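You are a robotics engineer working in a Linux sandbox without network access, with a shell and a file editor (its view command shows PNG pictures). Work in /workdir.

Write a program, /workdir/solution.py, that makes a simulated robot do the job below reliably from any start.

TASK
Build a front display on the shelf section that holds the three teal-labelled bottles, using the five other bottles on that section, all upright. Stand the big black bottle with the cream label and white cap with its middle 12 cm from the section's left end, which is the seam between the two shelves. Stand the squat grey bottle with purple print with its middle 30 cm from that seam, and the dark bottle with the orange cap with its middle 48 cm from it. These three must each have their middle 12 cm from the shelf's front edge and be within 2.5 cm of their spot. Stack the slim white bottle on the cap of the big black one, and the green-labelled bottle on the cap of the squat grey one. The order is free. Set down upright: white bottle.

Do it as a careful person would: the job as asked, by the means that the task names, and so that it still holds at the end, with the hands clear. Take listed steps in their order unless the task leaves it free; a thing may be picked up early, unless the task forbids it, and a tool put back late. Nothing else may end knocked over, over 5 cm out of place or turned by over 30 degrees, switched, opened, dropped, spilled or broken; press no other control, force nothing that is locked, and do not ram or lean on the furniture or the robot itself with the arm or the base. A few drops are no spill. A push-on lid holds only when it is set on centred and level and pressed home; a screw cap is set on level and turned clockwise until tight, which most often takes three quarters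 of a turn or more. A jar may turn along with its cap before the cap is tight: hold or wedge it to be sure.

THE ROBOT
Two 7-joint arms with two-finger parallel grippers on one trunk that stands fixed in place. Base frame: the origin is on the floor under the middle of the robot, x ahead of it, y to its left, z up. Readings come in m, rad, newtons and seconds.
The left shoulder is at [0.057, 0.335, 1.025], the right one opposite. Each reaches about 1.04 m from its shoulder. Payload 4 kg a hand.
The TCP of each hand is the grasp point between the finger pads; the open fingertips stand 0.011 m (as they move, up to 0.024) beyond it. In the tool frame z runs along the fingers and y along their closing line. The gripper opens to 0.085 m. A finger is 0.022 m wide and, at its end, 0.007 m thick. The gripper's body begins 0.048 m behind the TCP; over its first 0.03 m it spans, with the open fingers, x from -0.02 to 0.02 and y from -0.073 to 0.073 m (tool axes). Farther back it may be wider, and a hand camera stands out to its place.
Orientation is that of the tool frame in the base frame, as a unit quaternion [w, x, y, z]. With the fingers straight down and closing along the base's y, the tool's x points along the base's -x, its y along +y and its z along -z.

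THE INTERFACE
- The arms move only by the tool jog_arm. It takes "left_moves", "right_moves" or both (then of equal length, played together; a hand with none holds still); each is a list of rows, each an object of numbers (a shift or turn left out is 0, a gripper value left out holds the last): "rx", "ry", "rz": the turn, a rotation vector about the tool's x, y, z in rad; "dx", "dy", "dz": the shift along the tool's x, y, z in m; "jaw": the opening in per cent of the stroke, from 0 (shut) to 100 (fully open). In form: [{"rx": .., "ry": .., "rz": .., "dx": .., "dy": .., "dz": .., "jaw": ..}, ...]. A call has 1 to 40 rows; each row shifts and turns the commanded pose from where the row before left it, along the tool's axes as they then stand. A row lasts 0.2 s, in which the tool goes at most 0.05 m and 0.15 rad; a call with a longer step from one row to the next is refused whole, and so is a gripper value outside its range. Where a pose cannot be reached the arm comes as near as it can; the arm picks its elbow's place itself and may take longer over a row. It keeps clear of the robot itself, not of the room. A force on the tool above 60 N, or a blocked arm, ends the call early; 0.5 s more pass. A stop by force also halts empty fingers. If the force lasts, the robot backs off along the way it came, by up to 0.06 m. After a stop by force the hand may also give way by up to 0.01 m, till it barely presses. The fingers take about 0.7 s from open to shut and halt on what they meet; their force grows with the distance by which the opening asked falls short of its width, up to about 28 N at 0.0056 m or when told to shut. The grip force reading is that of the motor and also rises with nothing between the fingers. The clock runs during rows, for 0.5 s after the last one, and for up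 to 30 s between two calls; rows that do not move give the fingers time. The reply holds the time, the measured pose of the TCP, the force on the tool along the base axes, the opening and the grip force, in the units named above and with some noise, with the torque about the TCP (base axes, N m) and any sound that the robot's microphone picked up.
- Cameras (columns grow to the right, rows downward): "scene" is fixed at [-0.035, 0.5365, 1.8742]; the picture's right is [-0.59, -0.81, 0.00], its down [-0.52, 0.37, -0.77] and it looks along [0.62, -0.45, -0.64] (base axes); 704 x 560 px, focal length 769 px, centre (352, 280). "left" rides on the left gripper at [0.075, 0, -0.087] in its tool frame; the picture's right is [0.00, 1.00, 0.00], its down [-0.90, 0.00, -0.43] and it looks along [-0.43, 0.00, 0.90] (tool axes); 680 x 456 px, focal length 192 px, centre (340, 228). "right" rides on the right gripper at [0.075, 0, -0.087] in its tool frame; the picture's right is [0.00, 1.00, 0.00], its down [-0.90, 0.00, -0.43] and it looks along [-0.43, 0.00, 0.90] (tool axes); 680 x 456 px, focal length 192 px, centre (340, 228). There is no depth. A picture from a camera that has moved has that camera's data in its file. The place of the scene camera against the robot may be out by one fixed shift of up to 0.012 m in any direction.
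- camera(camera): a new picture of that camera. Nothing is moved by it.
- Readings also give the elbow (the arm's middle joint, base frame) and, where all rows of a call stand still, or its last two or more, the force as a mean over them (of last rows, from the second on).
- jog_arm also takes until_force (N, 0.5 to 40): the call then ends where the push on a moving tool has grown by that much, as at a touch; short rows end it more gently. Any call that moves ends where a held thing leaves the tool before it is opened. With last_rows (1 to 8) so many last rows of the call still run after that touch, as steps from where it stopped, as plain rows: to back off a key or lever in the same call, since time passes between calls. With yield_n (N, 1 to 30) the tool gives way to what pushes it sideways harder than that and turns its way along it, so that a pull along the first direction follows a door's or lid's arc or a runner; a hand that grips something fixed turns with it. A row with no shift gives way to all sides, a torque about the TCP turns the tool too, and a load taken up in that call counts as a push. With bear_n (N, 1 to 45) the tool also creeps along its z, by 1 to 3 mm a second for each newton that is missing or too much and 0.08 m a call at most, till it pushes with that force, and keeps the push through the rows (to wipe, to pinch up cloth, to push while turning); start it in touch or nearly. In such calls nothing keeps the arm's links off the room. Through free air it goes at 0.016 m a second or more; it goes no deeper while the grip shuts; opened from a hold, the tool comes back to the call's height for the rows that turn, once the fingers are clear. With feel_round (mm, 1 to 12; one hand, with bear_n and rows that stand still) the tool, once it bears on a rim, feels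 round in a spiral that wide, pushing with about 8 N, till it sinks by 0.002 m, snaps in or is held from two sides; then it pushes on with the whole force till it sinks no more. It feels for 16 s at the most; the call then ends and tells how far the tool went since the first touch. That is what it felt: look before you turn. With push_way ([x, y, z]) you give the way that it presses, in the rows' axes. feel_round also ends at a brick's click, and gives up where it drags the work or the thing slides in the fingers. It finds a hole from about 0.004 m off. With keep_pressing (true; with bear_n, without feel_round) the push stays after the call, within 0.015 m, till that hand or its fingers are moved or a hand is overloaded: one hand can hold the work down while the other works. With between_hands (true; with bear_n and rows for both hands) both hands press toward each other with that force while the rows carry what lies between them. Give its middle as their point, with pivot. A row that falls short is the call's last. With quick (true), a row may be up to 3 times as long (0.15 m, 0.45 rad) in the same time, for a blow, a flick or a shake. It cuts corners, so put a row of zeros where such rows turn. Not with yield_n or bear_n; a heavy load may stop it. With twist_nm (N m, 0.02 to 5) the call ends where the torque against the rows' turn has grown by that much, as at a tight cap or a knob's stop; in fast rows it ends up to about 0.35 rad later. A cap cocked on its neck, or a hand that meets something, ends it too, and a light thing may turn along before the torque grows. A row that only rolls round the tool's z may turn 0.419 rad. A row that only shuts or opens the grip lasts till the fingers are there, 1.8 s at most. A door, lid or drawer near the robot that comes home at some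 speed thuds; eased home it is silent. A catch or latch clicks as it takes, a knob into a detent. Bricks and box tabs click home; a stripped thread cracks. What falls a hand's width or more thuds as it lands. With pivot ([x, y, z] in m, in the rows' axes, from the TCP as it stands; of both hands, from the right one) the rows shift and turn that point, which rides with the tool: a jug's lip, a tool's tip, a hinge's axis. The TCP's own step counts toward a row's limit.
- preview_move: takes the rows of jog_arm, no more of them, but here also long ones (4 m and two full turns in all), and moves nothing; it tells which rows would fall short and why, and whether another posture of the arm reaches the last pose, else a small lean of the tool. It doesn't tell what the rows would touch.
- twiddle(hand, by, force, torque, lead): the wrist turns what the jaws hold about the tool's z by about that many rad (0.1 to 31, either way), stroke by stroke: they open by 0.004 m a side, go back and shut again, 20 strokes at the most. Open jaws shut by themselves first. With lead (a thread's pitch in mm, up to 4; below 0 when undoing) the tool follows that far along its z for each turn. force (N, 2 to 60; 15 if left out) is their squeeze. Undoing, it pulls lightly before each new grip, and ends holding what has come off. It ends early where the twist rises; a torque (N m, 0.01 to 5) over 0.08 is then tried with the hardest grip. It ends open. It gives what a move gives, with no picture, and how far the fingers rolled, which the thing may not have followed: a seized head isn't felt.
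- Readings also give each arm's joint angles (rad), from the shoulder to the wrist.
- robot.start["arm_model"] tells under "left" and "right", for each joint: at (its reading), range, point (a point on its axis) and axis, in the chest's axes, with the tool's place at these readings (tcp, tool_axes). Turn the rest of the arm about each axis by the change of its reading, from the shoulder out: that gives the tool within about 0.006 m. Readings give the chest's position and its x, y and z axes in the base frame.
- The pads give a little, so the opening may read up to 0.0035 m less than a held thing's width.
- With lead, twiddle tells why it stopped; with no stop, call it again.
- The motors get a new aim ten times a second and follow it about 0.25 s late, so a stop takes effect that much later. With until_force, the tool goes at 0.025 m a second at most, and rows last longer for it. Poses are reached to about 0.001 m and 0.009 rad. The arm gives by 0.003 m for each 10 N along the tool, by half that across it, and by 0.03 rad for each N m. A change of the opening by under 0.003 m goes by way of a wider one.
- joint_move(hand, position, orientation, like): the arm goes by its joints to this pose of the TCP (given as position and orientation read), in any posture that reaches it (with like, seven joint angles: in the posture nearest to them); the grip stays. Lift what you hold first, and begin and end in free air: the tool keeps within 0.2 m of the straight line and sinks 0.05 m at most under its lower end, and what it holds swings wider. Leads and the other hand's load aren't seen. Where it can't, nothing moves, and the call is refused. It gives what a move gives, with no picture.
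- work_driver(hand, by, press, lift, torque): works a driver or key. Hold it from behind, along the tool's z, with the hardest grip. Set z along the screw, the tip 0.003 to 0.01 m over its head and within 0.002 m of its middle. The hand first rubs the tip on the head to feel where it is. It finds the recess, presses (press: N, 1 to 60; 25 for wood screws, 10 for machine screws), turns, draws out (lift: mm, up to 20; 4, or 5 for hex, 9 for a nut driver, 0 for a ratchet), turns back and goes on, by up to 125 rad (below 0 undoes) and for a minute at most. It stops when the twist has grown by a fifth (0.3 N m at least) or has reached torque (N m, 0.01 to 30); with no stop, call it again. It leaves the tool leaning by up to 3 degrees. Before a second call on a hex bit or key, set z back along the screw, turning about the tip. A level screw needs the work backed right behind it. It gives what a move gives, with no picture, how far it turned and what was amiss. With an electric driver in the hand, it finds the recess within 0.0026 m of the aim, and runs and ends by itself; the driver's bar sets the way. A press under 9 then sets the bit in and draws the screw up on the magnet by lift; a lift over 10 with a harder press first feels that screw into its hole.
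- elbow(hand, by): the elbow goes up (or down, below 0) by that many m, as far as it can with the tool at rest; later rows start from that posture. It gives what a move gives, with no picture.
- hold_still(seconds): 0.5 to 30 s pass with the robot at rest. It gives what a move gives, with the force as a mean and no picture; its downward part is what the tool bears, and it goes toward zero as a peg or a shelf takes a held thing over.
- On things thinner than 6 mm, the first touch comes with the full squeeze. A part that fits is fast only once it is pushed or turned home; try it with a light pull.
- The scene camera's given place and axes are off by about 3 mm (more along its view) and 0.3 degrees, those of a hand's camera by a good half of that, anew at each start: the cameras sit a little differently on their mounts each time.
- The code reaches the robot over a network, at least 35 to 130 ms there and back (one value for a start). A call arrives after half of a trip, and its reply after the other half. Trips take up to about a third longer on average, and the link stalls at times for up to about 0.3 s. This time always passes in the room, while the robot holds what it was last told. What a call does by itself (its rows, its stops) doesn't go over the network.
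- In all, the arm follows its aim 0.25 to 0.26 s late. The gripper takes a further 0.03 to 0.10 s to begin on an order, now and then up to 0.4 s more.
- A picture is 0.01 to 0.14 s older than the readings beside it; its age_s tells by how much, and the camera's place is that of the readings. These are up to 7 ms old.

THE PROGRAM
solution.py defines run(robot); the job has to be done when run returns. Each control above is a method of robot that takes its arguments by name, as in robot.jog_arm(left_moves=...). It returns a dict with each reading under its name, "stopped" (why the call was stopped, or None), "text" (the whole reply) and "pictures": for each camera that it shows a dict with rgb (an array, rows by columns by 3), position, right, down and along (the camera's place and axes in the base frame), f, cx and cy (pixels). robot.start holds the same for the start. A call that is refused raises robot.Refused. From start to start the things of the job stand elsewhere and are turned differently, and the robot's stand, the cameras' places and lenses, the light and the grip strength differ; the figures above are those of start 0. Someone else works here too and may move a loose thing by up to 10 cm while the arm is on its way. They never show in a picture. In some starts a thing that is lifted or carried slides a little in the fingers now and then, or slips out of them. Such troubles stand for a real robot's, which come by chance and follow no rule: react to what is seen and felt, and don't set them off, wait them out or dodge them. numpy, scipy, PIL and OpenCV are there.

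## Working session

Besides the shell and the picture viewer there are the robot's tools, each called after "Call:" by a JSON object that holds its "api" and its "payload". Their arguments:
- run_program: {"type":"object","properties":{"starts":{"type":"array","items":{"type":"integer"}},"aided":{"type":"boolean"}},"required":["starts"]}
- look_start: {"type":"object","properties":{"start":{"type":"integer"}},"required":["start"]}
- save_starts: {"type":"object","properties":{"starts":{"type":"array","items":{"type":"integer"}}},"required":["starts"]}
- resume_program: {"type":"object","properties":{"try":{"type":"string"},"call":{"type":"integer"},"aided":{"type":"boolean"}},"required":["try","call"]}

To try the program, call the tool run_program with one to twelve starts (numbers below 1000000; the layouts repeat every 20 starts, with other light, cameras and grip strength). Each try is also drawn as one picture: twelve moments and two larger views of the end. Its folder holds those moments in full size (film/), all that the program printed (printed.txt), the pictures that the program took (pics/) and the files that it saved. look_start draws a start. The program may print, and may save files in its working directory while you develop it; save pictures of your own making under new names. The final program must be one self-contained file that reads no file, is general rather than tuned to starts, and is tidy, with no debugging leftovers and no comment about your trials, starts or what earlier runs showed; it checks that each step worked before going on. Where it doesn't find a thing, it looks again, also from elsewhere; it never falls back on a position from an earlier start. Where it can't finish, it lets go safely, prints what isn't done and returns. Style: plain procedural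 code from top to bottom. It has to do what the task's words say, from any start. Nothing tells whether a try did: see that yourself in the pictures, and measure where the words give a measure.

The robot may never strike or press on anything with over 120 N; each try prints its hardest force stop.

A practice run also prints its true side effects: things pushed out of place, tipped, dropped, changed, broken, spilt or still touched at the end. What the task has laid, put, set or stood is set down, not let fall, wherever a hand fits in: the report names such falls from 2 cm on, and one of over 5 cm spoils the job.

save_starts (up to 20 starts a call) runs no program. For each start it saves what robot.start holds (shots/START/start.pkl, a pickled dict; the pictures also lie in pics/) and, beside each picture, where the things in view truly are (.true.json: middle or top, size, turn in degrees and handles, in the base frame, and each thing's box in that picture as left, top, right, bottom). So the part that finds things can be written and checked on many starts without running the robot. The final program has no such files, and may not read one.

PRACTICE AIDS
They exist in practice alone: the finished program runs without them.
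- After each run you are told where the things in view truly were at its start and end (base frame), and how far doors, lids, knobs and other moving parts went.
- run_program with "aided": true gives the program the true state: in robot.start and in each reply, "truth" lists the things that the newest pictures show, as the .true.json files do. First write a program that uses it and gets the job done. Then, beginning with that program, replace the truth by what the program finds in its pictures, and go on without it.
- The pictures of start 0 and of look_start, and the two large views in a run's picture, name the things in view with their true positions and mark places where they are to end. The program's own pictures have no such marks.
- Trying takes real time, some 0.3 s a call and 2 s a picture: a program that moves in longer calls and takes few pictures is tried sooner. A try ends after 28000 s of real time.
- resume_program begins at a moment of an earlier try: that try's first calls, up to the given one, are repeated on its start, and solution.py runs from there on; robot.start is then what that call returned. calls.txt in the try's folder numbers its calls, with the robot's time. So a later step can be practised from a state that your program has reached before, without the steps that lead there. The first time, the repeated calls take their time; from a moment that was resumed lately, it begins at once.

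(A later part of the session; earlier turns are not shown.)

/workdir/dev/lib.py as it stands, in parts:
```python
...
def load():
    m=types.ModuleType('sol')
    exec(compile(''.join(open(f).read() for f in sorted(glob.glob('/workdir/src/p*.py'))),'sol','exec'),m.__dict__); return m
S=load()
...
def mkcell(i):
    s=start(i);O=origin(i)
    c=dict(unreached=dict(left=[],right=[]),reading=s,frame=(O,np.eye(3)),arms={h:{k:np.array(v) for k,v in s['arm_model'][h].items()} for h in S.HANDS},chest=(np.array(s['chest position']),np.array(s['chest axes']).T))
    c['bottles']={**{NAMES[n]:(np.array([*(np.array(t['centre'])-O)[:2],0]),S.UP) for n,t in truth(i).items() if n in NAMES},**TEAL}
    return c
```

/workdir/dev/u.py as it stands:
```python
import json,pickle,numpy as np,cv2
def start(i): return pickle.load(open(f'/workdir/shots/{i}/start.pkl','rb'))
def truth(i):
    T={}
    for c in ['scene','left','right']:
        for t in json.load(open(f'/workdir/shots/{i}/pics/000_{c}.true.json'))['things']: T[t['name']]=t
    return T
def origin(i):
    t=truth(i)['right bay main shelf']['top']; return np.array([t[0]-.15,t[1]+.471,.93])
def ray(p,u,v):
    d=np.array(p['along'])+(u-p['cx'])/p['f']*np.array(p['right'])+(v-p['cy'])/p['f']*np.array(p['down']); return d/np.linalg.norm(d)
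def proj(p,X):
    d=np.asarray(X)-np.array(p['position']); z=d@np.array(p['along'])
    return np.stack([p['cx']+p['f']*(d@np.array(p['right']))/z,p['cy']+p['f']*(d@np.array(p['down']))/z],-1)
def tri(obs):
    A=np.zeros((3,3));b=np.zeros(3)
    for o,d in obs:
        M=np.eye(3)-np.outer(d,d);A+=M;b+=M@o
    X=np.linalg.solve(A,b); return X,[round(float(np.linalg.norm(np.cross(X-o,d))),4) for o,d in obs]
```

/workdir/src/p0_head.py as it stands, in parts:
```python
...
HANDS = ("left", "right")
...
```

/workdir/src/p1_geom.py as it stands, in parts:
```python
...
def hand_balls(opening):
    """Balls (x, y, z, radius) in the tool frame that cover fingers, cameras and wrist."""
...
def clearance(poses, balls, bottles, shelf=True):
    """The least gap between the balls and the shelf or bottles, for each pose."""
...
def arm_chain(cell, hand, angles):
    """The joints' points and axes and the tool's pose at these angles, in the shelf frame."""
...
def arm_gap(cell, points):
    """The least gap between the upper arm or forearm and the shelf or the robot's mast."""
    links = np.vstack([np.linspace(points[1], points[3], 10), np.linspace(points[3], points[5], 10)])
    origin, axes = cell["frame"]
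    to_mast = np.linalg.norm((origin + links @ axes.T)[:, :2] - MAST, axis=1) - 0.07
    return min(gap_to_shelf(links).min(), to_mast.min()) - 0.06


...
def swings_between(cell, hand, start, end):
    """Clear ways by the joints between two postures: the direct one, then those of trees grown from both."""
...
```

View /workdir/runs/007_start13/film.png

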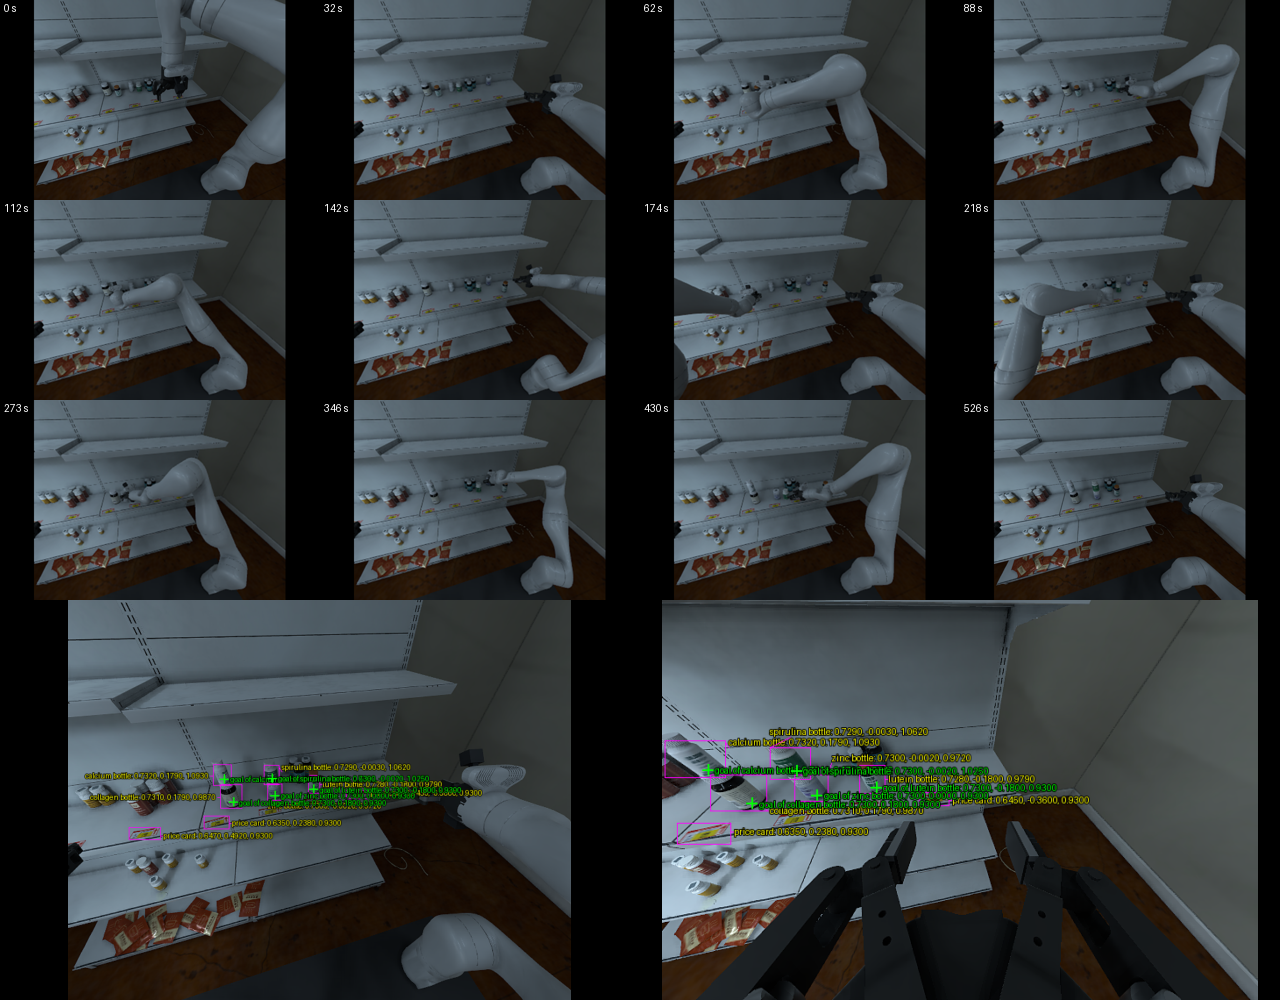

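```bash
cd /workdir && grep -n -B6 -A3 "REFUSED" runs/007_start12/dev.txt | grep -v camera | cut -c1-260 | head -120
```

```text
71- 103.8    jog_a l [ 0.    -0.512  0.191] w 69.4 q [ 1.1  0.5 -0.5  1.7 -1.7 -1.5  1.1]  
73- 107.6    joint l [-0.117 -0.413  0.312] w 69.6 q [ 0.6 -0.4 -0.6  2.4 -1.1 -0.5  0.6]  
74- 111.6    joint l [-0.085 -0.018  0.279] w 69.0 q [-0.2 -0.9  0.   2.4 -0.   0.5  0. ]  
75- 111.6 PLAN_ROUND ['green', [[0.23, -0.81, 0.0], [0.0, 0.0, 1.0]], 'right', [1.341, 0.534, -0.137, 1.529, -1.905, -1.495, 1.073], [[0.226, -0.33, 0.044], ('z', [0.89, -0.19, -0.42])], [[0.226, -0.808, 0.044], ('z', [0.78, -0.45, -0.42])]] cpu 4.3
76- 118.0    joint r [-0.136 -0.498  0.306] w 85.1 q [ 0.5 -0.8 -0.1  2.3 -0.4  0.4  0.3]  
77: 118.0 REFUSED joint_move it found no way there; nothing moved
78: 118.0 REFUSED joint_move it found no way there; nothing moved
79: 118.0 REFUSED joint_move it found no way there; nothing moved
80- 118.0 SWING_TO False cpu 0.2
81- 118.0 TAKE_UP None cpu 0.2
82- 118.0 TRANSFER None cpu 0.2
83- 121.1    joint r [-0.086 -0.784  0.28 ] w 85.1 q [-0.2 -0.9 -0.   2.3  0.   0.5 -0. ]  
84- 121.1 PLAN_ROUND ['green', [[0.23, -0.81, 0.0], [0.0, 0.0, 1.0]], 'right', [1.664, 0.539, 0.371, 1.543, -2.095, -1.294, 1.167], [[0.226, -0.33, 0.044], ('z', [0.89, -0.19, -0.42])], [[0.226, -0.808, 0.044], ('z', [0.78, -0.45, -0.42])]] cpu 4.4
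85- 127.8    joint r [-0.135 -0.51   0.301] w 85.1 q [ 0.6 -0.8 -0.   2.3 -0.5  0.4  0.3]  
86: 127.8 REFUSED joint_move it found no way there; nothing moved
87: 127.8 REFUSED joint_move it found no way there; nothing moved
88: 127.8 REFUSED joint_move it found no way there; nothing moved
89- 127.8 SWING_TO False cpu 0.2
90- 127.8 TAKE_UP None cpu 0.2
91- 127.8 TRANSFER None cpu 0.2
--
163- 233.8    joint l [-0.071 -0.398  0.285] w 80.5 q [ 1.5 -0.4  0.3  2.3 -1.4 -0.5  0.7]  
164- 236.7    joint l [-0.35  -0.364  0.371] w 80.5 q [ 1.5 -0.9  0.1  2.4 -1.   0.2  0.5]  
165- 244.1    joint l [-0.363  0.204  0.709] w 80.5 q [-0.9 -0.4  1.   1.9 -2.2  1.5  0.1]  
166- 251.3    joint l [-0.086 -0.018  0.279] w 80.5 q [-0.2 -0.9  0.   2.4 -0.   0.5  0. ]  
167- 251.3 PLAN_ROUND ['white', [[0.12, -0.122, 0.116], [0.0, 0.0, 1.0]], 'left', [1.138, 0.205, -0.216, 2.046, -1.909, -1.421, 0.899], [[0.248, -0.221, 0.046], ('z', [0.86, 0.28, -0.42])], [[0.091, -0.202, 0.046], ('z', [0.73, 0.53, -0.42])]] cpu 3.3
168- 256.9    joint l [-0.147 -0.287  0.293] w 80.5 q [ 0.4 -0.9 -0.2  2.4 -0.4  0.4  0.2]  
169: 256.9 REFUSED joint_move it found no way there; nothing moved
170: 256.9 REFUSED joint_move it found no way there; nothing moved
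171: 256.9 REFUSED joint_move it found no way there; nothing moved
172- 256.9 SWING_TO False cpu 0.1
173- 256.9 TAKE_UP None cpu 0.1
174- 256.9 TRANSFER None cpu 0.1
--
246- 361.8    jog_a r [ 0.052 -0.301  0.073] w 72.2 q [ 1.6  0.6  0.5  1.8 -1.8 -0.8  0.9]  
248- 361.8 TRANSFER None cpu 2.1
249- 364.4    jog_a r [-0.    -0.302  0.192] w 72.2 q [ 1.7  0.4  0.4  1.7 -2.  -1.1  1.2]  
251- 367.4    joint r [-0.14  -0.24   0.306] w 72.2 q [ 1.5 -0.1  0.2  2.  -1.5 -0.3  0.9]  
252: 367.4 REFUSED joint_move it found no way there; nothing moved
253: 367.4 REFUSED joint_move it found no way there; nothing moved
254- 381.1    joint r [-0.416 -0.822  0.752] w 72.2 q [ 2.4  0.3 -2.1  1.8 -2.6  2.1  0.2]  
255- 397.3    joint r [-0.506 -0.822  0.746] w 72.2 q [ 1.7 -0.6 -1.1  1.8 -0.8 -1.7  1.6]  
256- 406.4    joint r [-0.085 -0.783  0.28 ] w 72.2 q [-0.2 -0.9 -0.   2.4  0.   0.5 -0. ]  
--
291- 458.1    jog_a r [ 0.056 -0.315  0.163] w 70.2 q [ 1.4  0.3  0.3  1.9 -1.6 -0.8  1. ]  
293- 458.1 TRANSFER None cpu 3.3
294- 460.4    jog_a r [-0.    -0.336  0.223] w 70.2 q [ 1.5  0.2  0.2  2.  -1.8 -1.   1.2]  
296- 463.5    joint r [-0.19  -0.287  0.344] w 70.2 q [ 1.3 -0.3 -0.   2.2 -1.3 -0.2  0.9]  
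297: 463.5 REFUSED joint_move it found no way there; nothing moved
298: 463.5 REFUSED joint_move it found no way there; nothing moved
299- 477.1    joint r [-0.551 -0.765  0.715] w 70.2 q [ 2.4  0.6 -1.8  1.8 -2.4  2.   0.2]  
300: 477.1 REFUSED joint_move it found no way there; nothing moved
301- 477.1 SWING_TO False cpu 0.1
302- 480.3    joint r [-0.756 -1.051  0.456] w 70.2 q [ 1.6 -0.2 -1.3  1.8 -1.8  1.4  0.1]  
303- 484.7    joint r [-0.849 -0.525  0.361] w 70.2 q [ 1.  -0.9 -1.1  1.7 -0.8  0.6 -0.3]  
304- 492.9    joint r [-0.292 -0.421  0.396] w 70.2 q [ 0.3 -1.  -0.4  2.  -0.6  0.7 -0. ]  
305- 495.4    joint r [-0.085 -0.784  0.279] w 70.2 q [-0.2 -0.9  0.   2.4 -0.   0.5  0. ]  
306- 495.4 PLAN_ROUND ['orange', [[0.12, -0.48, 0.0], [0.0, 0.0, 1.0]], 'left', [1.325, 0.505, -0.161, 1.582, -1.856, -1.418, 1.081], [[0.169, -0.511, 0.048], ('z', [0.9, 0.09, -0.42])], [[0.115, -0.48, 0.048], ('z', [0.91, 0.0, -0.42])]] cpu 1.3
307- 499.3    joint l [-0.139 -0.301  0.295] w 63.2 q [ 0.5 -0.8 -0.2  2.3 -0.4  0.4  0.3]  
308: 499.3 REFUSED joint_move it found no way there; nothing moved
309: 499.3 REFUSED joint_move it found no way there; nothing moved
310: 499.3 REFUSED joint_move it found no way there; nothing moved
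311- 499.3 SWING_TO False cpu 0.2
312- 499.3 TAKE_UP None cpu 0.2
313- 499.3 TRANSFER None cpu 0.2
--
340- 535.5    jog_a l [ 0.054 -0.482  0.077] w 69.3 q [ 1.3  0.6 -0.   1.9  1.5  1.1 -2.4]  
342- 535.5 TRANSFER None cpu 1.8
343- 538.0    jog_a l [ 0.001 -0.482  0.192] w 69.3 q [ 1.3  0.4 -0.1  1.8  1.3  1.3 -2.1]  
345- 541.8    joint l [-0.12  -0.427  0.267] w 69.3 q [ 1.6 -0.2  0.3  1.8  0.5  1.  -1.1]  
346: 541.8 REFUSED joint_move it found no way there; nothing moved
347- 548.3    joint l [-0.124 -0.217  0.544] w 69.3 q [-0.6 -0.6  0.2  1.7 -1.4  1.6  0.4]  
348: 548.3 REFUSED joint_move it found no way there; nothing moved
349: 548.3 REFUSED joint_move it found no way there; nothing moved
350- 548.3 SWING_TO False cpu 0.1
351- 551.4    joint l [-0.082 -0.117  0.336] w 69.3 q [-0.4 -0.7  0.1  2.  -0.7  1.1  0.2]  
352- 554.2    joint l [-0.085 -0.018  0.279] w 69.3 q [-0.2 -0.9  0.   2.3  0.   0.5  0. ]  
```

```bash
cd /workdir && awk '$1>=195 && $1<=285' runs/007_start13/dev.txt | cut -c1-230
```

```text
 195.6    joint l [-0.    -0.259  0.191] w 80.4 q [ 0.6  0.4 -0.4  1.9 -1.4 -0.9  1.1]  
 197.2    jog_a l [ 0.001 -0.259  0.191] w 63.2 q [ 0.6  0.4 -0.4  1.8 -1.4 -0.9  1.1]  
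 197.2    camera left #43
 199.4    jog_a l [ 0.096 -0.26   0.131] w 63.2 q [ 0.5  0.6 -0.3  1.7 -1.3 -0.8  1. ]  
 199.4    camera left #44
 201.7    jog_a l [ 0.186 -0.26   0.076] w 63.2 q [ 0.4  0.8 -0.3  1.5 -1.2 -0.7  1.1]  
 201.7    camera left #45
 204.3    jog_a l [ 0.248 -0.26   0.046] w 63.2 q [ 0.4  0.9 -0.2  1.2 -1.3 -0.6  1.2]  
 204.3    camera left #46
 205.8    jog_a l [ 0.248 -0.26   0.046] w 44.3 q [ 0.4  0.9 -0.2  1.2 -1.3 -0.6  1.2] rel [  7   0 -46] tilt 0 
 205.8    camera left #47
 205.8 TAKE_UP {'hand': 'left', 'name': 'white', 'pitch': np.int64(1), 'held': [[-0.04, 0.0, 0.024], [0.908, 0.0, -0.419]], 'cap': [0.046, 0.001, -0.015], 'slid': 0} cpu 0.4
 207.9    jog_a l [ 0.249 -0.259  0.064] w 44.3 q [ 0.4  0.9 -0.3  1.2 -1.3 -0.6  1.2] rel [  7   0 -46] tilt 0 
 207.9    camera left #48
 211.4    jog_a l [ 0.167 -0.23   0.065] w 44.9 q [ 0.5  0.9 -0.2  1.3 -1.5 -1.   1.1] rel [ 12   3 -62] tilt 8 
 211.4    camera left #49
 211.4 CHECK_GRIP False cpu 0.1
 211.4 NOTE slid 0.015
 214.9    jog_a l [ 0.09  -0.203  0.08 ] w 44.9 q [ 0.7  0.8 -0.2  1.3 -1.7 -1.3  1.1] rel [ 11   7 -62] tilt 8 
 214.9    camera left #50
 214.9 CARRY [[0.095, -0.199, 0.0], [0.0, 0.0, 1.0]] cpu 1.8
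 214.9 CARRY None cpu 0.0
 214.9 SET_DOWN False cpu 0.0
 218.2    jog_a l [ 0.096 -0.203  0.08 ] w 44.9 q [ 0.6  0.9 -0.2  1.3 -1.7 -1.3  1.1] rel [ 10   7 -62] tilt 8 
 218.2    camera left #51
 218.2 CARRY [[0.1, -0.199, 0.0], [0.0, 0.0, 1.0]] cpu 0.9
 220.6    jog_a l [ 0.096 -0.203  0.065] w 44.9 q [ 0.6  0.9 -0.2  1.3 -1.7 -1.3  1. ] rel [ 10   7 -62] tilt 8 !! ['stopped in row 9 (left hand): the force on the tool changed by as much as was asked; the commanded pose now li']
 220.6 FOLLOW False cpu 0.0
 220.6    camera left #52
 220.6 SET_DOWN True cpu 1.0
 222.0    jog_a l [ 0.096 -0.203  0.065] w 63.1 q [ 0.6  0.9 -0.2  1.3 -1.7 -1.3  1. ]  
 224.5    jog_a l [ 0.044 -0.241  0.094] w 63.1 q [ 0.7  0.8 -0.2  1.3 -1.8 -1.4  1.1]  
 224.5    camera left #53
 224.5 TRANSFER None cpu 3.6
 227.0    jog_a l [-0.002 -0.296  0.19 ] w 63.1 q [ 0.9  0.7 -0.3  1.2 -1.8 -1.6  1.2]  
 227.0    camera left #54
 229.9    joint l [-0.095 -0.573  0.325] w 63.1 q [ 1.   0.6 -0.4  1.4 -1.1 -1.   0.8]  
 232.8    joint l [-0.217 -0.171  0.808] w 63.1 q [ 0.6 -0.2 -0.3  1.4 -1.1 -0.8  0.6]  
 235.8    joint l [-0.757  0.111  0.888] w 63.1 q [ 1.2 -0.6 -0.9  1.4 -0.5 -1.4  1.4]  
 243.9    joint l [-0.285  0.082  0.28 ] w 63.1 q [-0.2 -0.9  0.   2.4  0.   0.5 -0. ]  
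 243.9 PLAN_ROUND ['white', [[0.12, -0.121, 0.116], [0.0, 0.0, 1.0]], 'right', [0.815, 0.304, 0.29, 1.907, 0.372, -0.25, -0.417], [[0.1, -0.201, 0.046], ('z', [0.53, 0.73, -0.42])], [[0.091, -0.202, 0.046], ('z', [0.73, 0.53, -0.4
 249.1    joint r [-0.084 -0.567  0.299] w 69.4 q [ 0.3 -0.3  0.1  2.1  0.2  0.1 -0.2]  
 251.4    joint r [ 0.001 -0.257  0.19 ] w 69.4 q [ 0.8  0.3  0.3  1.9  0.3 -0.2 -0.4]  
 252.5    jog_a r [ 0.    -0.258  0.19 ] w 63.2 q [ 0.8  0.3  0.3  1.9  0.3 -0.2 -0.4]  
 252.5    camera right #55
 254.6    jog_a r [ 0.032 -0.255  0.131] w 63.2 q [ 0.4  0.5 -0.   1.9  0.8 -0.4 -0.6]  
 254.6    camera right #56
 256.7    jog_a r [ 0.064 -0.253  0.076] w 63.2 q [ 0.2  0.6 -0.1  1.7  1.2 -0.6 -0.7]  
 256.7    camera right #57
 259.3    jog_a r [ 0.102 -0.199  0.046] w 63.2 q [ 0.3  0.8 -0.1  1.5  1.1 -0.5 -0.8]  
 259.3    camera right #58
 260.8    jog_a r [ 0.103 -0.2    0.046] w 44.7 q [ 0.3  0.8 -0.1  1.5  1.2 -0.5 -0.8] rel [  3   5 -45] tilt 0 
 260.8    camera right #59
 260.8 TAKE_UP {'hand': 'right', 'name': 'white', 'pitch': np.int64(1), 'held': [[-0.038, 0.0, 0.025], [0.906, -0.0, -0.424]], 'cap': [0.046, -0.0, -0.013], 'slid': 0} cpu 0.4
 262.9    jog_a r [ 0.103 -0.2    0.065] w 44.7 q [ 0.3  0.8 -0.2  1.5  1.2 -0.4 -0.8] rel [  3   5 -45] tilt 0 
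 262.9    camera right #60
 266.4    jog_a r [ 0.09  -0.204  0.064] w 44.7 q [ 0.7  0.7  0.2  1.7  0.4 -0.4 -0.5] rel [  8   4 -63] tilt 2 
 266.4    camera right #61
 266.4 CHECK_GRIP False cpu 0.1
 266.4 NOTE slid 0.017
 269.8    jog_a r [ 0.091 -0.204  0.08 ] w 44.7 q [ 0.7  0.7  0.2  1.7  0.4 -0.3 -0.5] rel [  7   2 -63] tilt 2 
 269.8    camera right #62
 269.8 CARRY [[0.095, -0.199, 0.0], [0.0, 0.0, 1.0]] cpu 1.9
 269.8 CARRY None cpu 0.0
 269.8 SET_DOWN False cpu 0.0
 273.4    jog_a r [ 0.095 -0.205  0.08 ] w 44.7 q [ 0.7  0.7  0.2  1.6  0.4 -0.3 -0.5] rel [  7   4 -63] tilt 2 
 273.4    camera right #63
 273.4 CARRY [[0.1, -0.199, 0.0], [0.0, 0.0, 1.0]] cpu 0.9
 276.2    jog_a r [ 0.094 -0.204  0.064] w 44.7 q [ 0.7  0.7  0.2  1.7  0.4 -0.4 -0.5] rel [  7   4 -63] tilt 2 !! ['stopped in row 10 (right hand): the force on the tool changed by as much as was asked; the commanded pose now ']
 276.2 FOLLOW False cpu 0.0
 276.2    camera right #64
 276.2 SET_DOWN True cpu 1.1
 277.7    jog_a r [ 0.094 -0.203  0.064] w 63.8 q [ 0.7  0.7  0.2  1.7  0.4 -0.4 -0.5]  
 280.3    jog_a r [ 0.043 -0.241  0.094] w 63.8 q [ 0.7  0.5  0.2  1.9  0.4 -0.4 -0.4]  
 280.3    camera right #65
 280.3 TRANSFER None cpu 3.9
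 282.8    jog_a r [ 0.    -0.297  0.191] w 63.8 q [ 0.6  0.3  0.1  2.   0.5 -0.3 -0.4]  
 282.8    camera right #66
```

```bash
cd /workdir && ls runs/007_start12; grep -n -i "joint_move" runs/007_start12/calls.txt | head -50 | cut -c1-330; cat dev/lib.py
```

```text
calls.txt
dev.txt
film
film.png
log.pkl
pics
printed.txt
solution.py
2:2 8.1 s joint_move
4:4 19.3 s joint_move
7:7 21.9 s joint_move
9:9 25.6 s joint_move
11:11 29.1 s joint_move
12:12 31.1 s joint_move
14:14 33.0 s joint_move
15:15 36.9 s joint_move
16:16 40.8 s joint_move
18:18 43.8 s joint_move
19:19 46.1 s joint_move
20:20 48.5 s joint_move
21:21 58.1 s joint_move
22:22 60.2 s joint_move
23:23 62.6 s joint_move
24:24 64.8 s joint_move
25:25 67.3 s joint_move
26:26 69.8 s joint_move
54:54 107.6 s joint_move
55:55 111.6 s joint_move
56:56 118.0 s joint_move
57:57 121.1 s joint_move
58:58 127.8 s joint_move
59:59 130.9 s joint_move
60:60 143.8 s joint_move
61:61 146.6 s joint_move
62:62 150.1 s joint_move
92:92 191.7 s joint_move
93:93 195.6 s joint_move
94:94 202.0 s joint_move
118:118 233.8 s joint_move
119:119 236.7 s joint_move
120:120 244.1 s joint_move
121:121 251.3 s joint_move
122:122 256.9 s joint_move
123:123 259.7 s joint_move
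124:124 265.3 s joint_move
125:125 268.2 s joint_move
126:126 271.3 s joint_move
127:127 274.6 s joint_move
153:153 312.7 s joint_move
154:154 315.6 s joint_move
155:155 318.4 s joint_move
156:156 322.0 s joint_move
157:157 325.5 s joint_move
158:158 329.2 s joint_move
186:186 367.4 s joint_move
187:187 381.1 s joint_move
188:188 397.3 s joint_move
189:189 406.4 s joint_move
import glob,sys,time
from u import *
import types
def load():
    m=types.ModuleType('sol')
    exec(compile(''.join(open(f).read() for f in sorted(glob.glob('/workdir/src/p*.py'))),'sol','exec'),m.__dict__); return m
S=load()
np.set_printoptions(precision=3,suppress=True,linewidth=200)
NAMES={'collagen bottle':'black','zinc bottle':'grey','lutein bottle':'orange','calcium bottle':'white','spirulina bottle':'green'}
TEAL={'teal %d'%(i+1):(np.array([*p,0.]),S.UP) for i,p in enumerate([(.211,-.43),(.267,-.416),(.254,-.475)])}
def mkcell(i):
    s=start(i);O=origin(i)
    c=dict(unreached=dict(left=[],right=[]),reading=s,frame=(O,np.eye(3)),arms={h:{k:np.array(v) for k,v in s['arm_model'][h].items()} for h in S.HANDS},chest=(np.array(s['chest position']),np.array(s['chest axes']).T))
    c['bottles']={**{NAMES[n]:(np.array([*(np.array(t['centre'])-O)[:2],0]),S.UP) for n,t in truth(i).items() if n in NAMES},**TEAL}
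    return c
```

```bash
cd /workdir/dev && cat data.py | head -60; cat > j1.py <<'EOF'
from lib import *
import pickle,itertools
log=pickle.load(open('../runs/007_start12/log.pkl','rb'))
c=mkcell(12)
def stats(h,a,b):
    out=[]
    p0,p1=S.arm_chain(c,h,a)[2][0],S.arm_chain(c,h,b)[2][0]
    for q in np.linspace(a,b,25):
        pts,_,tool=S.arm_chain(c,h,q)
        t=np.clip((tool[0]-p0)@(p1-p0)/((p1-p0)@(p1-p0)+1e-9),0,1)
        out.append((S.arm_gap(c,pts),S.clearance(tool,S.hand_balls(.085),c['bottles']),-np.linalg.norm(tool[0]-p0-t*(p1-p0)),tool[0][2]-min(p0[2],p1[2])))
    return np.min(out,0)
prev=None
for i,l in enumerate(log):
    if l['call']=='joint_move' and i>6:
        h=l['hand']; a=np.array(log[i-1]['read'][h+'_joint angles']); b=np.array(l['read'][h+'_joint angles'])
        print('%.1f'%l['read']['time_s'],h[0],b.round(1),'off %.2f'%np.abs(b-l['kw']['like']).max(),stats(h,a,b),'dq %.2f dt %.1f'%(np.abs(a-b).max(),l['read']['time_s']-log[i-1]['read']['time_s']))
for t,h,goal in [(118.0,'right',[1.341, 0.534, -0.137, 1.529, -1.905, -1.495, 1.073]),(256.9,'left',[1.138, 0.205, -0.216, 2.046, -1.909, -1.421, 0.899]),(367.4,'right',S.READY),(463.5,'right',S.READY),(541.8,'left',S.READY)]:
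    i=[i for i,l in enumerate(log) if abs(l['read']['time_s']-t)<.06][0]; l=log[i]
    c['bottles']=l['belief']; c['frame']=l['frame']
    a=np.array(l['read'][h+'_joint angles']);goal=np.array(goal)
    print(t,a)
    way=next(S.swings_between(c,h,np.array(log[i-1]['read'][h+'_joint angles']),goal))
    legs=[leg for s,e in zip(way,way[1:]) for leg in np.linspace(s,e,2+int(np.abs(e-s).max()/1.2))[1:]]
    print('  ',legs[1],stats(h,a,legs[1]))
    for way in itertools.islice(S.swings_between(c,h,a,goal),1,3):
        legs=[leg for s,e in zip(way,way[1:]) for leg in np.linspace(s,e,2+int(np.abs(e-s).max()/1.2))[1:]]
        print('  ',legs[0],stats(h,a,legs[0]))
EOF
python3 j1.py
```

```text
import pickle,glob,os,re
from lib import *
def views(d):
    """logged pictures of a run with the truth"""
    L=pickle.load(open(d+'/log.pkl','rb')); fs=sorted(f for f in glob.glob(d+'/pics/*.png') if not os.path.basename(f).startswith('000'))
    st=int(re.search(r'start(\d+)',d).group(1)); O=origin(st%20); out=[]
    C=[l for l in L if l['call']=='camera']
    for k,(l,f) in enumerate(zip(C,fs)):
        h=l['hand']; r=l['read']
        held=l['name'] if r[h+'_grasp_force']>5 and r[h+'_gripper_width']>.02 else None
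        out.append(dict(file=f,k=k,hand=h,pic=l['pic'][h],read=r,true={**l['true'],**TEAL},held=held,O=O,start=st,belief=l['belief'],frame=l['frame'],name=l['name']))
    return out
def rgb(v): return cv2.imread(v['file'])[...,::-1].copy()
def cell_of(v): return dict(reading=v['read'],frame=(v['O'],np.eye(3)),bottles=dict(v['true']))
def mk(v):
    return S.view_of(cell_of(v),v['hand'],{**v['pic'],'rgb':rgb(v)})
def draw(w,B,col=(0,255,0),im=None,sc=1):
    if im is None:
        c=w['picture']['rgb'][...,::-1]; im=np.clip(c*(190/np.percentile(c,85,axis=(0,1))),0,255).astype(np.uint8).copy(); im[w["free"]==0,2]|=48
        im=cv2.resize(im,None,fx=sc,fy=sc,interpolation=cv2.INTER_CUBIC)
    for n,(f,ax) in B.items():
        r,h,sh,wd,ln,end=S.outline_of(S.kind_of(n)); t=w['eye']-f; ab=t@ax; e=t-ab*ax; aw=np.linalg.norm(e); e/=aw
        a=sh*np.where(end*(ab-h)>0,np.pi,np.arccos(np.minimum(1,r/aw)))
        for p in S.project(w,f+(r*np.cos(a))[:,None]*e+(r*np.sin(a))[:,None]*np.cross(ax,e)+h[:,None]*ax):
            if abs(p).max()<2000: cv2.circle(im,tuple(np.int32((p+.5)*sc).tolist()),1,col,-1)
    return im
def sheet(ims,cols=2):
    while len(ims)%cols: ims.append(ims[0]*0)
    cv2.imwrite('/tmp/m.png',np.vstack([np.hstack(ims[i:i+cols]) for i in range(0,len(ims),cols)]))
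25.6 l [-0.6 -0.7 -1.   2.4 -0.4  0.1 -0.2] off 0.07 [ 0.037  0.048 -0.038  0.   ] dq 1.09 dt 3.7
29.1 l [-0.2 -0.9  0.   2.4 -0.   0.5  0. ] off 0.02 [ 0.037  0.073 -0.03   0.   ] dq 0.99 dt 3.5
31.1 r [-0.1 -0.6 -0.2  2.4  0.3  0.2 -0.4] off 0.01 [ 0.167  0.047 -0.013  0.   ] dq 0.45 dt 2.0
33.0 r [ 0.3 -0.5 -0.5  2.4  0.4  0.3 -0.5] off 0.03 [ 0.159  0.047 -0.012  0.   ] dq 0.35 dt 1.9
36.9 r [ 0.6 -0.2 -0.4  2.3 -0.6 -0.4  0.2] off 0.03 [ 0.141  0.078 -0.039  0.   ] dq 1.04 dt 3.9
40.8 r [ 0.9  0.1 -0.4  2.2 -1.7 -1.1  1. ] off 0.02 [ 0.092  0.049 -0.043  0.   ] dq 1.12 dt 3.9
43.8 r [ 1.  -0.  -0.5  2.4 -1.  -0.6  0.6] off 0.02 [ 0.057  0.09  -0.042  0.   ] dq 0.67 dt 3.0
46.1 r [ 0.4 -0.5 -0.3  2.4 -0.5 -0.   0.3] off 0.03 [ 0.057  0.067 -0.031  0.   ] dq 0.61 dt 2.3
48.5 r [-0.2 -0.9  0.   2.4  0.   0.5 -0. ] off 0.00 [ 0.169  0.06  -0.035  0.   ] dq 0.61 dt 2.4
58.1 l [-0.3 -0.6 -0.5  2.4  0.4  0.8 -0.2] off 0.01 [ 0.122  0.11  -0.015  0.   ] dq 0.52 dt 9.6
60.2 l [-0.3 -0.4 -0.5  2.3  0.8  0.6 -0.6] off 0.00 [ 0.122  0.073 -0.005  0.   ] dq 0.45 dt 2.1
62.6 l [-0.9 -0.3 -0.8  2.3  0.5  0.1 -0.2] off 0.08 [ 0.11   0.066 -0.017 -0.004] dq 0.61 dt 2.4
64.8 l [-1.5 -0.2 -1.1  2.3  0.2 -0.4  0.1] off 0.04 [ 0.105  0.035 -0.016  0.   ] dq 0.57 dt 2.2
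67.3 l [-2.   0.3 -1.8  2.4  0.2 -0.1  0.2] off 0.06 [ 0.106  0.035 -0.03  -0.001] dq 0.68 dt 2.5
69.8 l [-2.5  0.7 -2.5  2.4  0.   0.2  0.4] off 0.06 [ 0.132  0.056 -0.011  0.   ] dq 0.66 dt 2.5
107.6 l [ 0.6 -0.4 -0.6  2.4 -1.1 -0.5  0.6] off 0.04 [ 0.066  0.048 -0.08   0.   ] dq 0.96 dt 3.8
111.6 l [-0.2 -0.9  0.   2.4 -0.   0.5  0. ] off 0.01 [ 0.098  0.069 -0.072  0.   ] dq 1.09 dt 4.0
118.0 r [ 0.5 -0.8 -0.1  2.3 -0.4  0.4  0.3] off 0.02 [ 0.168  0.111 -0.036  0.   ] dq 0.70 dt 6.4
121.1 r [-0.2 -0.9 -0.   2.3  0.   0.5 -0. ] off 0.00 [ 0.168  0.111 -0.036  0.   ] dq 0.70 dt 3.1
127.8 r [ 0.6 -0.8 -0.   2.3 -0.5  0.4  0.3] off 0.01 [ 0.168  0.11  -0.034  0.   ] dq 0.76 dt 6.7
130.9 r [-0.2 -0.9  0.   2.3 -0.   0.5  0. ] off 0.01 [ 0.169  0.11  -0.034  0.   ] dq 0.76 dt 3.1
143.8 r [-0.  -0.7 -0.1  2.4  0.3  0.6 -0.7] off 0.02 [ 0.169  0.107 -0.003  0.   ] dq 0.68 dt 12.9
146.6 r [ 0.2 -0.5 -0.1  2.4  0.6  0.8 -1.3] off 0.04 [ 0.196  0.109 -0.003  0.   ] dq 0.67 dt 2.8
150.1 r [ 1.1  0.6 -0.5  1.5  1.4  1.6 -2.1] off 0.03 [ 0.095  0.031 -0.09   0.   ] dq 1.10 dt 3.5
191.7 r [ 0.1 -0.5 -0.2  2.3  0.6  0.9 -1.1] off 0.03 [ 0.158  0.086 -0.015 -0.002] dq 1.12 dt 4.2
195.6 r [-0.2 -0.9  0.   2.3  0.   0.5 -0. ] off 0.01 [ 0.17   0.106 -0.009  0.   ] dq 1.08 dt 3.9
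202.0 l [ 0.4 -0.7  0.2  2.4  1.   0.3 -0.9] off 0.05 [ 0.168  0.048 -0.023  0.   ] dq 0.98 dt 6.4
233.8 l [ 1.5 -0.4  0.3  2.3 -1.4 -0.5  0.7] off 0.11 [ 0.122  0.056 -0.054 -0.003] dq 0.85 dt 3.4
236.7 l [ 1.5 -0.9  0.1  2.4 -1.   0.2  0.5] off 0.01 [ 0.172  0.068 -0.043  0.   ] dq 0.72 dt 2.9
244.1 l [-0.9 -0.4  1.   1.9 -2.2  1.5  0.1] off 1.94 [ 0.087  0.012 -0.317  0.   ] dq 2.37 dt 7.4
251.3 l [-0.2 -0.9  0.   2.4 -0.   0.5  0. ] off 0.00 [ 0.073  0.049 -0.108 -0.007] dq 2.20 dt 7.2
256.9 l [ 0.4 -0.9 -0.2  2.4 -0.4  0.4  0.2] off 0.03 [ 0.169  0.118 -0.033  0.   ] dq 0.64 dt 5.6
259.7 l [-0.2 -0.9  0.   2.3 -0.   0.5  0. ] off 0.02 [ 0.169  0.116 -0.034  0.   ] dq 0.65 dt 2.8
265.3 l [ 0.6 -0.9 -0.   2.4 -0.5  0.4  0.3] off 0.02 [ 0.169  0.116 -0.033  0.   ] dq 0.76 dt 5.6
268.2 l [ 1.3 -0.8 -0.1  2.4 -0.9  0.3  0.5] off 0.05 [ 0.219  0.151 -0.028  0.   ] dq 0.75 dt 2.9
271.3 l [ 1.4 -0.3  0.1  2.2 -1.4 -0.4  0.7] off 0.09 [ 0.127  0.092 -0.05   0.   ] dq 0.78 dt 3.1
274.6 l [ 1.6  0.2  0.3  2.1 -1.9 -1.3  0.9] off 0.07 [ 0.084  0.054 -0.047  0.   ] dq 0.87 dt 3.3
312.7 l [ 1.4 -0.2 -0.   2.3 -1.2 -0.8  0.8] off 0.07 [ 0.094  0.042 -0.045  0.   ] dq 0.70 dt 2.9
315.6 l [ 0.6 -0.6 -0.   2.3 -0.6 -0.2  0.4] off 0.03 [ 0.094  0.04  -0.028  0.   ] dq 0.85 dt 2.9
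318.4 l [-0.2 -0.9 -0.   2.4 -0.   0.5  0. ] off 0.01 [ 0.166  0.042 -0.024  0.   ] dq 0.79 dt 2.8
322.0 r [ 0.2 -0.8 -0.2  2.4  0.2  0.6 -0.1] off 0.02 [ 0.169  0.115 -0.008  0.   ] dq 0.39 dt 3.6
325.5 r [ 0.7 -0.6 -0.   2.4 -0.7 -0.2  0.5] off 0.09 [ 0.19   0.054 -0.037  0.   ] dq 0.88 dt 3.5
329.2 r [ 1.1 -0.4  0.1  2.4 -1.7 -0.9  1.3] off 0.08 [ 0.188  0.043 -0.043  0.   ] dq 1.07 dt 3.7
367.4 r [ 1.5 -0.1  0.2  2.  -1.5 -0.3  0.9] off 0.06 [ 0.032  0.065 -0.034  0.   ] dq 0.73 dt 3.0
381.1 r [ 2.4  0.3 -2.1  1.8 -2.6  2.1  0.2] off 2.11 [-0.047  0.12  -0.637 -0.027] dq 2.39 dt 13.7
397.3 r [ 1.7 -0.6 -1.1  1.8 -0.8 -1.7  1.6] off 1.70 [ 0.101  0.349 -0.563 -0.367] dq 3.78 dt 16.2
406.4 r [-0.2 -0.9 -0.   2.4  0.   0.5 -0. ] off 0.01 [ 0.109  0.038 -0.387  0.   ] dq 2.23 dt 9.1
411.6 r [-0.5 -0.2 -0.2  2.4  0.7  0.1 -0.4] off 0.06 [ 0.137  0.059 -0.024  0.   ] dq 0.68 dt 5.2
414.6 r [-0.7 -0.1  0.1  2.3  1.3 -0.6 -0.7] off 0.05 [ 0.137  0.055 -0.006  0.   ] dq 0.71 dt 3.0
417.5 r [-0.9  0.   0.4  2.3  1.9 -1.3 -0.9] off 0.13 [ 0.15   0.056 -0.005  0.   ] dq 0.74 dt 2.9
463.5 r [ 1.3 -0.3 -0.   2.2 -1.3 -0.2  0.9] off 0.09 [ 0.075  0.061 -0.034  0.   ] dq 0.74 dt 3.1
477.1 r [ 2.4  0.6 -1.8  1.8 -2.4  2.   0.2] off 2.10 [-0.014  0.159 -0.539 -0.087] dq 2.19 dt 13.6
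480.3 r [ 1.6 -0.2 -1.3  1.8 -1.8  1.4  0.1] off 0.02 [ 0.021  0.471 -0.161  0.   ] dq 0.85 dt 3.2
484.7 r [ 1.  -0.9 -1.1  1.7 -0.8  0.6 -0.3] off 0.46 [ 0.23   0.58  -0.153 -0.076] dq 1.02 dt 4.4
492.9 r [ 0.3 -1.  -0.4  2.  -0.6  0.7 -0. ] off 0.01 [ 0.119  0.246 -0.108  0.   ] dq 0.71 dt 8.2
495.4 r [-0.2 -0.9  0.   2.4 -0.   0.5  0. ] off 0.01 [ 0.125  0.103 -0.07   0.   ] dq 0.59 dt 2.5
499.3 l [ 0.5 -0.8 -0.2  2.3 -0.4  0.4  0.3] off 0.04 [ 0.166  0.111 -0.036  0.   ] dq 0.70 dt 3.9
502.3 l [-0.2 -0.9  0.   2.3  0.   0.5 -0. ] off 0.01 [ 0.168  0.112 -0.036  0.   ] dq 0.68 dt 3.0
506.1 l [ 0.5 -0.8 -0.1  2.3  0.3  1.1 -0.4] off 0.03 [ 0.168  0.121 -0.025  0.   ] dq 0.67 dt 3.8
508.8 l [ 1.2 -0.7 -0.3  2.3  0.6  1.6 -0.9] off 0.03 [ 0.16   0.178 -0.028 -0.011] dq 0.75 dt 2.7
512.7 l [ 1.4  0.5 -0.1  1.6  1.3  1.4 -2. ] off 0.01 [ 0.041  0.072 -0.066  0.   ] dq 1.19 dt 3.9
541.8 l [ 1.6 -0.2  0.3  1.8  0.5  1.  -1.1] off 0.02 [ 0.065  0.069 -0.021  0.   ] dq 0.98 dt 3.8
548.3 l [-0.6 -0.6  0.2  1.7 -1.4  1.6  0.4] off 1.67 [ 0.083  0.028 -0.118 -0.013] dq 2.19 dt 6.5
551.4 l [-0.4 -0.7  0.1  2.  -0.7  1.1  0.2] off 0.02 [ 0.083  0.067 -0.018  0.   ] dq 0.72 dt 3.1
554.2 l [-0.2 -0.9  0.   2.3  0.   0.5  0. ] off 0.00 [ 0.13   0.076 -0.013 -0.002] dq 0.69 dt 2.8
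556.2 l [ 0.  -0.6  0.1  2.4 -0.1  0.2  0.2] off 0.03 [ 0.169  0.049 -0.004  0.   ] dq 0.33 dt 2.0
560.0 l [-0.6 -0.7 -1.   2.4 -0.4  0.1 -0.2] off 0.05 [ 0.035  0.049 -0.038  0.   ] dq 1.10 dt 3.8
563.4 l [-0.2 -0.9  0.   2.4  0.   0.5 -0. ] off 0.01 [ 0.035  0.073 -0.031  0.   ] dq 1.00 dt 3.4
565.5 r [-0.1 -0.6 -0.3  2.4  0.2  0.2 -0.4] off 0.05 [ 0.167  0.046 -0.012  0.   ] dq 0.39 dt 2.1
567.4 r [ 0.2 -0.5 -0.5  2.4  0.4  0.3 -0.5] off 0.01 [ 0.157  0.046 -0.012  0.   ] dq 0.35 dt 1.9
571.2 r [ 0.6 -0.2 -0.4  2.3 -0.6 -0.4  0.2] off 0.02 [ 0.142  0.075 -0.039  0.   ] dq 1.05 dt 3.8
575.1 r [ 1.   0.1 -0.4  2.2 -1.7 -1.1  0.9] off 0.01 [ 0.092  0.048 -0.041  0.   ] dq 1.08 dt 3.9
578.0 r [ 1.  -0.  -0.5  2.4 -1.  -0.6  0.6] off 0.02 [ 0.058  0.091 -0.042  0.   ] dq 0.69 dt 2.9
580.4 r [ 0.4 -0.5 -0.2  2.4 -0.5 -0.   0.3] off 0.03 [ 0.058  0.067 -0.032  0.   ] dq 0.62 dt 2.4
582.7 r [-0.2 -0.9 -0.   2.4  0.   0.5 -0. ] off 0.02 [ 0.168  0.06  -0.036  0.   ] dq 0.63 dt 2.3
118.0 [ 0.499 -0.789 -0.145  2.316 -0.428  0.374  0.269]
   [ 1.173 -0.678 -0.298  2.285 -0.892  0.249  0.577] [ 0.152  0.135 -0.033  0.   ]
   [ 0.783 -0.897 -0.359  1.68  -0.311  0.481  0.178] [ 0.171  0.123 -0.05   0.   ]
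   [ 1.539 -0.62  -0.373  2.268 -1.116  0.183  0.719] [ 0.148  0.135 -0.074  0.   ]
256.9 [ 0.445 -0.867 -0.169  2.361 -0.421  0.393  0.215]
   [ 1.078 -0.836 -0.333  2.381 -0.896  0.284  0.497] [ 0.18   0.153 -0.03   0.   ]
   [ 1.413 -0.817 -0.423  2.381 -1.114  0.228  0.607] [ 0.18   0.153 -0.067  0.   ]
   [ 1.413 -0.817 -0.423  2.381 -1.114  0.228  0.607] [ 0.18   0.153 -0.067  0.   ]
367.4 [ 1.529 -0.12   0.168  2.047 -1.492 -0.335  0.904]
   [ 1.449 -0.671  0.002  2.357 -1.015  0.382  0.667] [ 0.085  0.121 -0.042  0.   ]
   [ 1.024 -0.758  0.08   1.919 -1.178 -0.183  0.581] [ 0.085  0.045 -0.058  0.   ]
   [ 0.943 -1.312 -0.021  1.823 -0.891 -0.06   0.604] [ 0.085  0.08  -0.169  0.   ]
463.5 [ 1.344 -0.312 -0.026  2.161 -1.335 -0.234  0.923]
   [ 1.34  -0.801 -0.128  2.381 -0.901  0.432  0.679] [ 0.104  0.159 -0.039  0.   ]
   [ 1.36  -0.355 -0.21   2.313 -0.699  0.196  0.552] [ 0.091  0.159 -0.032  0.   ]
   [ 0.444 -1.474 -0.087  1.837 -0.801  0.01   0.266] [ 0.104  0.115 -0.202  0.   ]
541.8 [ 1.593 -0.218  0.3    1.794  0.48   0.96  -1.107]
   [ 0.824 -1.006 -0.184  1.655  0.831  0.915 -1.223] [ 0.123  0.049 -0.093  0.   ]
   [ 1.069 -0.827  0.173  1.741  0.21   0.729 -0.835] [ 0.123  0.06  -0.035  0.   ]
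   [ 0.982 -1.372  0.06   1.668  0.314  0.731 -0.625] [ 0.123  0.069 -0.118  0.   ]
```

```bash
cd /workdir/dev && cat > j2.py <<'EOF'
from lib import *
import pickle,itertools
c=mkcell(12); c['frame']=S.BASE_FRAME
print(c['arms']['left']['range'].T)
for h in S.HANDS:
    pts,ax,tool=S.arm_chain(c,h,S.READY); print(h,pts,ax[0],tool[0])
bad=[('right',[ 1.173,-0.678,-0.298,2.285,-0.892,0.249,0.577]),('right',[0.783,-0.897,-0.359,1.68,-0.311,0.481,0.178]),('right',[1.539,-0.62,-0.373,2.268,-1.116,0.183,0.719]),
('left',[1.078,-0.836,-0.333,2.381,-0.896,0.284,0.497]),('left',[1.413,-0.817,-0.423,2.381,-1.114,0.228,0.607]),('right',[1.449,-0.671,0.002,2.357,-1.015,0.382,0.667]),('right',[1.024,-0.758,0.08,1.919,-1.178,-0.183,0.581]),
('right',[0.943,-1.312,-0.021,1.823,-0.891,-0.06,0.604]),('right',[1.34,-0.801,-0.128,2.381,-0.901,0.432,0.679]),('right',[1.36,-0.355,-0.21,2.313,-0.699,0.196,0.552]),('right',[0.444,-1.474,-0.087,1.837,-0.801,0.01,0.266]),('left',[0.824,-1.006,-0.184,1.655,0.831,0.915,-1.223]),('left',[1.069,-0.827,0.173,1.741,0.21,0.729,-0.835])]
good=[]
for d in sorted(glob.glob('../runs/*/log.pkl')):
    for l in pickle.load(open(d,'rb')):
        if l['call']=='joint_move':
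            h=l['hand'];b=np.array(l['read'][h+'_joint angles']); good.append((h,b))
            if np.abs(b-l['kw']['like']).max()>.3: bad.append((h,l['kw']['like']))
def feat(h,q):
    pts,ax,tool=S.arm_chain(c,h,np.array(q))
    o=S.HANDS[h=='left']; op,_,ot=S.arm_chain(c,o,S.READY)
    L=lambda p,t:np.vstack([np.linspace(p[1],p[3],10),np.linspace(p[3],p[5],10),np.linspace(p[5],t[0],10)])
    A=L(pts,tool);B=L(op,ot)
    dm=np.linalg.norm(A[:,:2]-S.MAST,axis=1)
    return pts[3],pts[5],tool[0],np.linalg.norm(A[:,None]-B,axis=2).min().round(3),dm.min().round(3),A[dm.argmin()]
for h,q in bad: print('BAD',h[0],*feat(h,q))
F=[(feat(h,q),h) for h,q in good]
for f,h in sorted(F,key=lambda f:f[0][4])[:25]: print('ok',h[0],*f)
print()
for f,h in sorted(F,key=lambda f:f[0][3])[:8]: print('ok',h[0],*f)
pickle.dump((good,bad),open('/tmp/post.pkl','wb'))
EOF
python3 j2.py
```

```text
[[-3.054 -2.199 -3.054  0.035 -3.054 -2.042 -3.054]
 [ 3.054  2.199  3.054  2.531  3.054  2.042  3.054]]
left [[ 0.06   0.33   0.896]
 [ 0.059  0.335  1.025]
 [-0.104  0.309  1.155]
 [-0.264  0.27   1.286]
 [-0.06   0.305  1.311]
 [ 0.043  0.325  1.324]
 [ 0.196  0.356  1.262]] [ 0.  0. -1.] [0.325 0.382 1.209]
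right [[ 0.06  -0.33   0.896]
 [ 0.059 -0.335  1.025]
 [-0.104 -0.309  1.155]
 [-0.264 -0.27   1.286]
 [-0.06  -0.305  1.311]
 [ 0.043 -0.325  1.324]
 [ 0.196 -0.356  1.262]] [0. 0. 1.] [ 0.325 -0.382  1.21 ]Traceback (most recent call last):
  File "/workdir/dev/j2.py", line 13, in <module>
    if l['call']=='joint_move':
       ~^^^^^^^^
KeyError: 'call'
```

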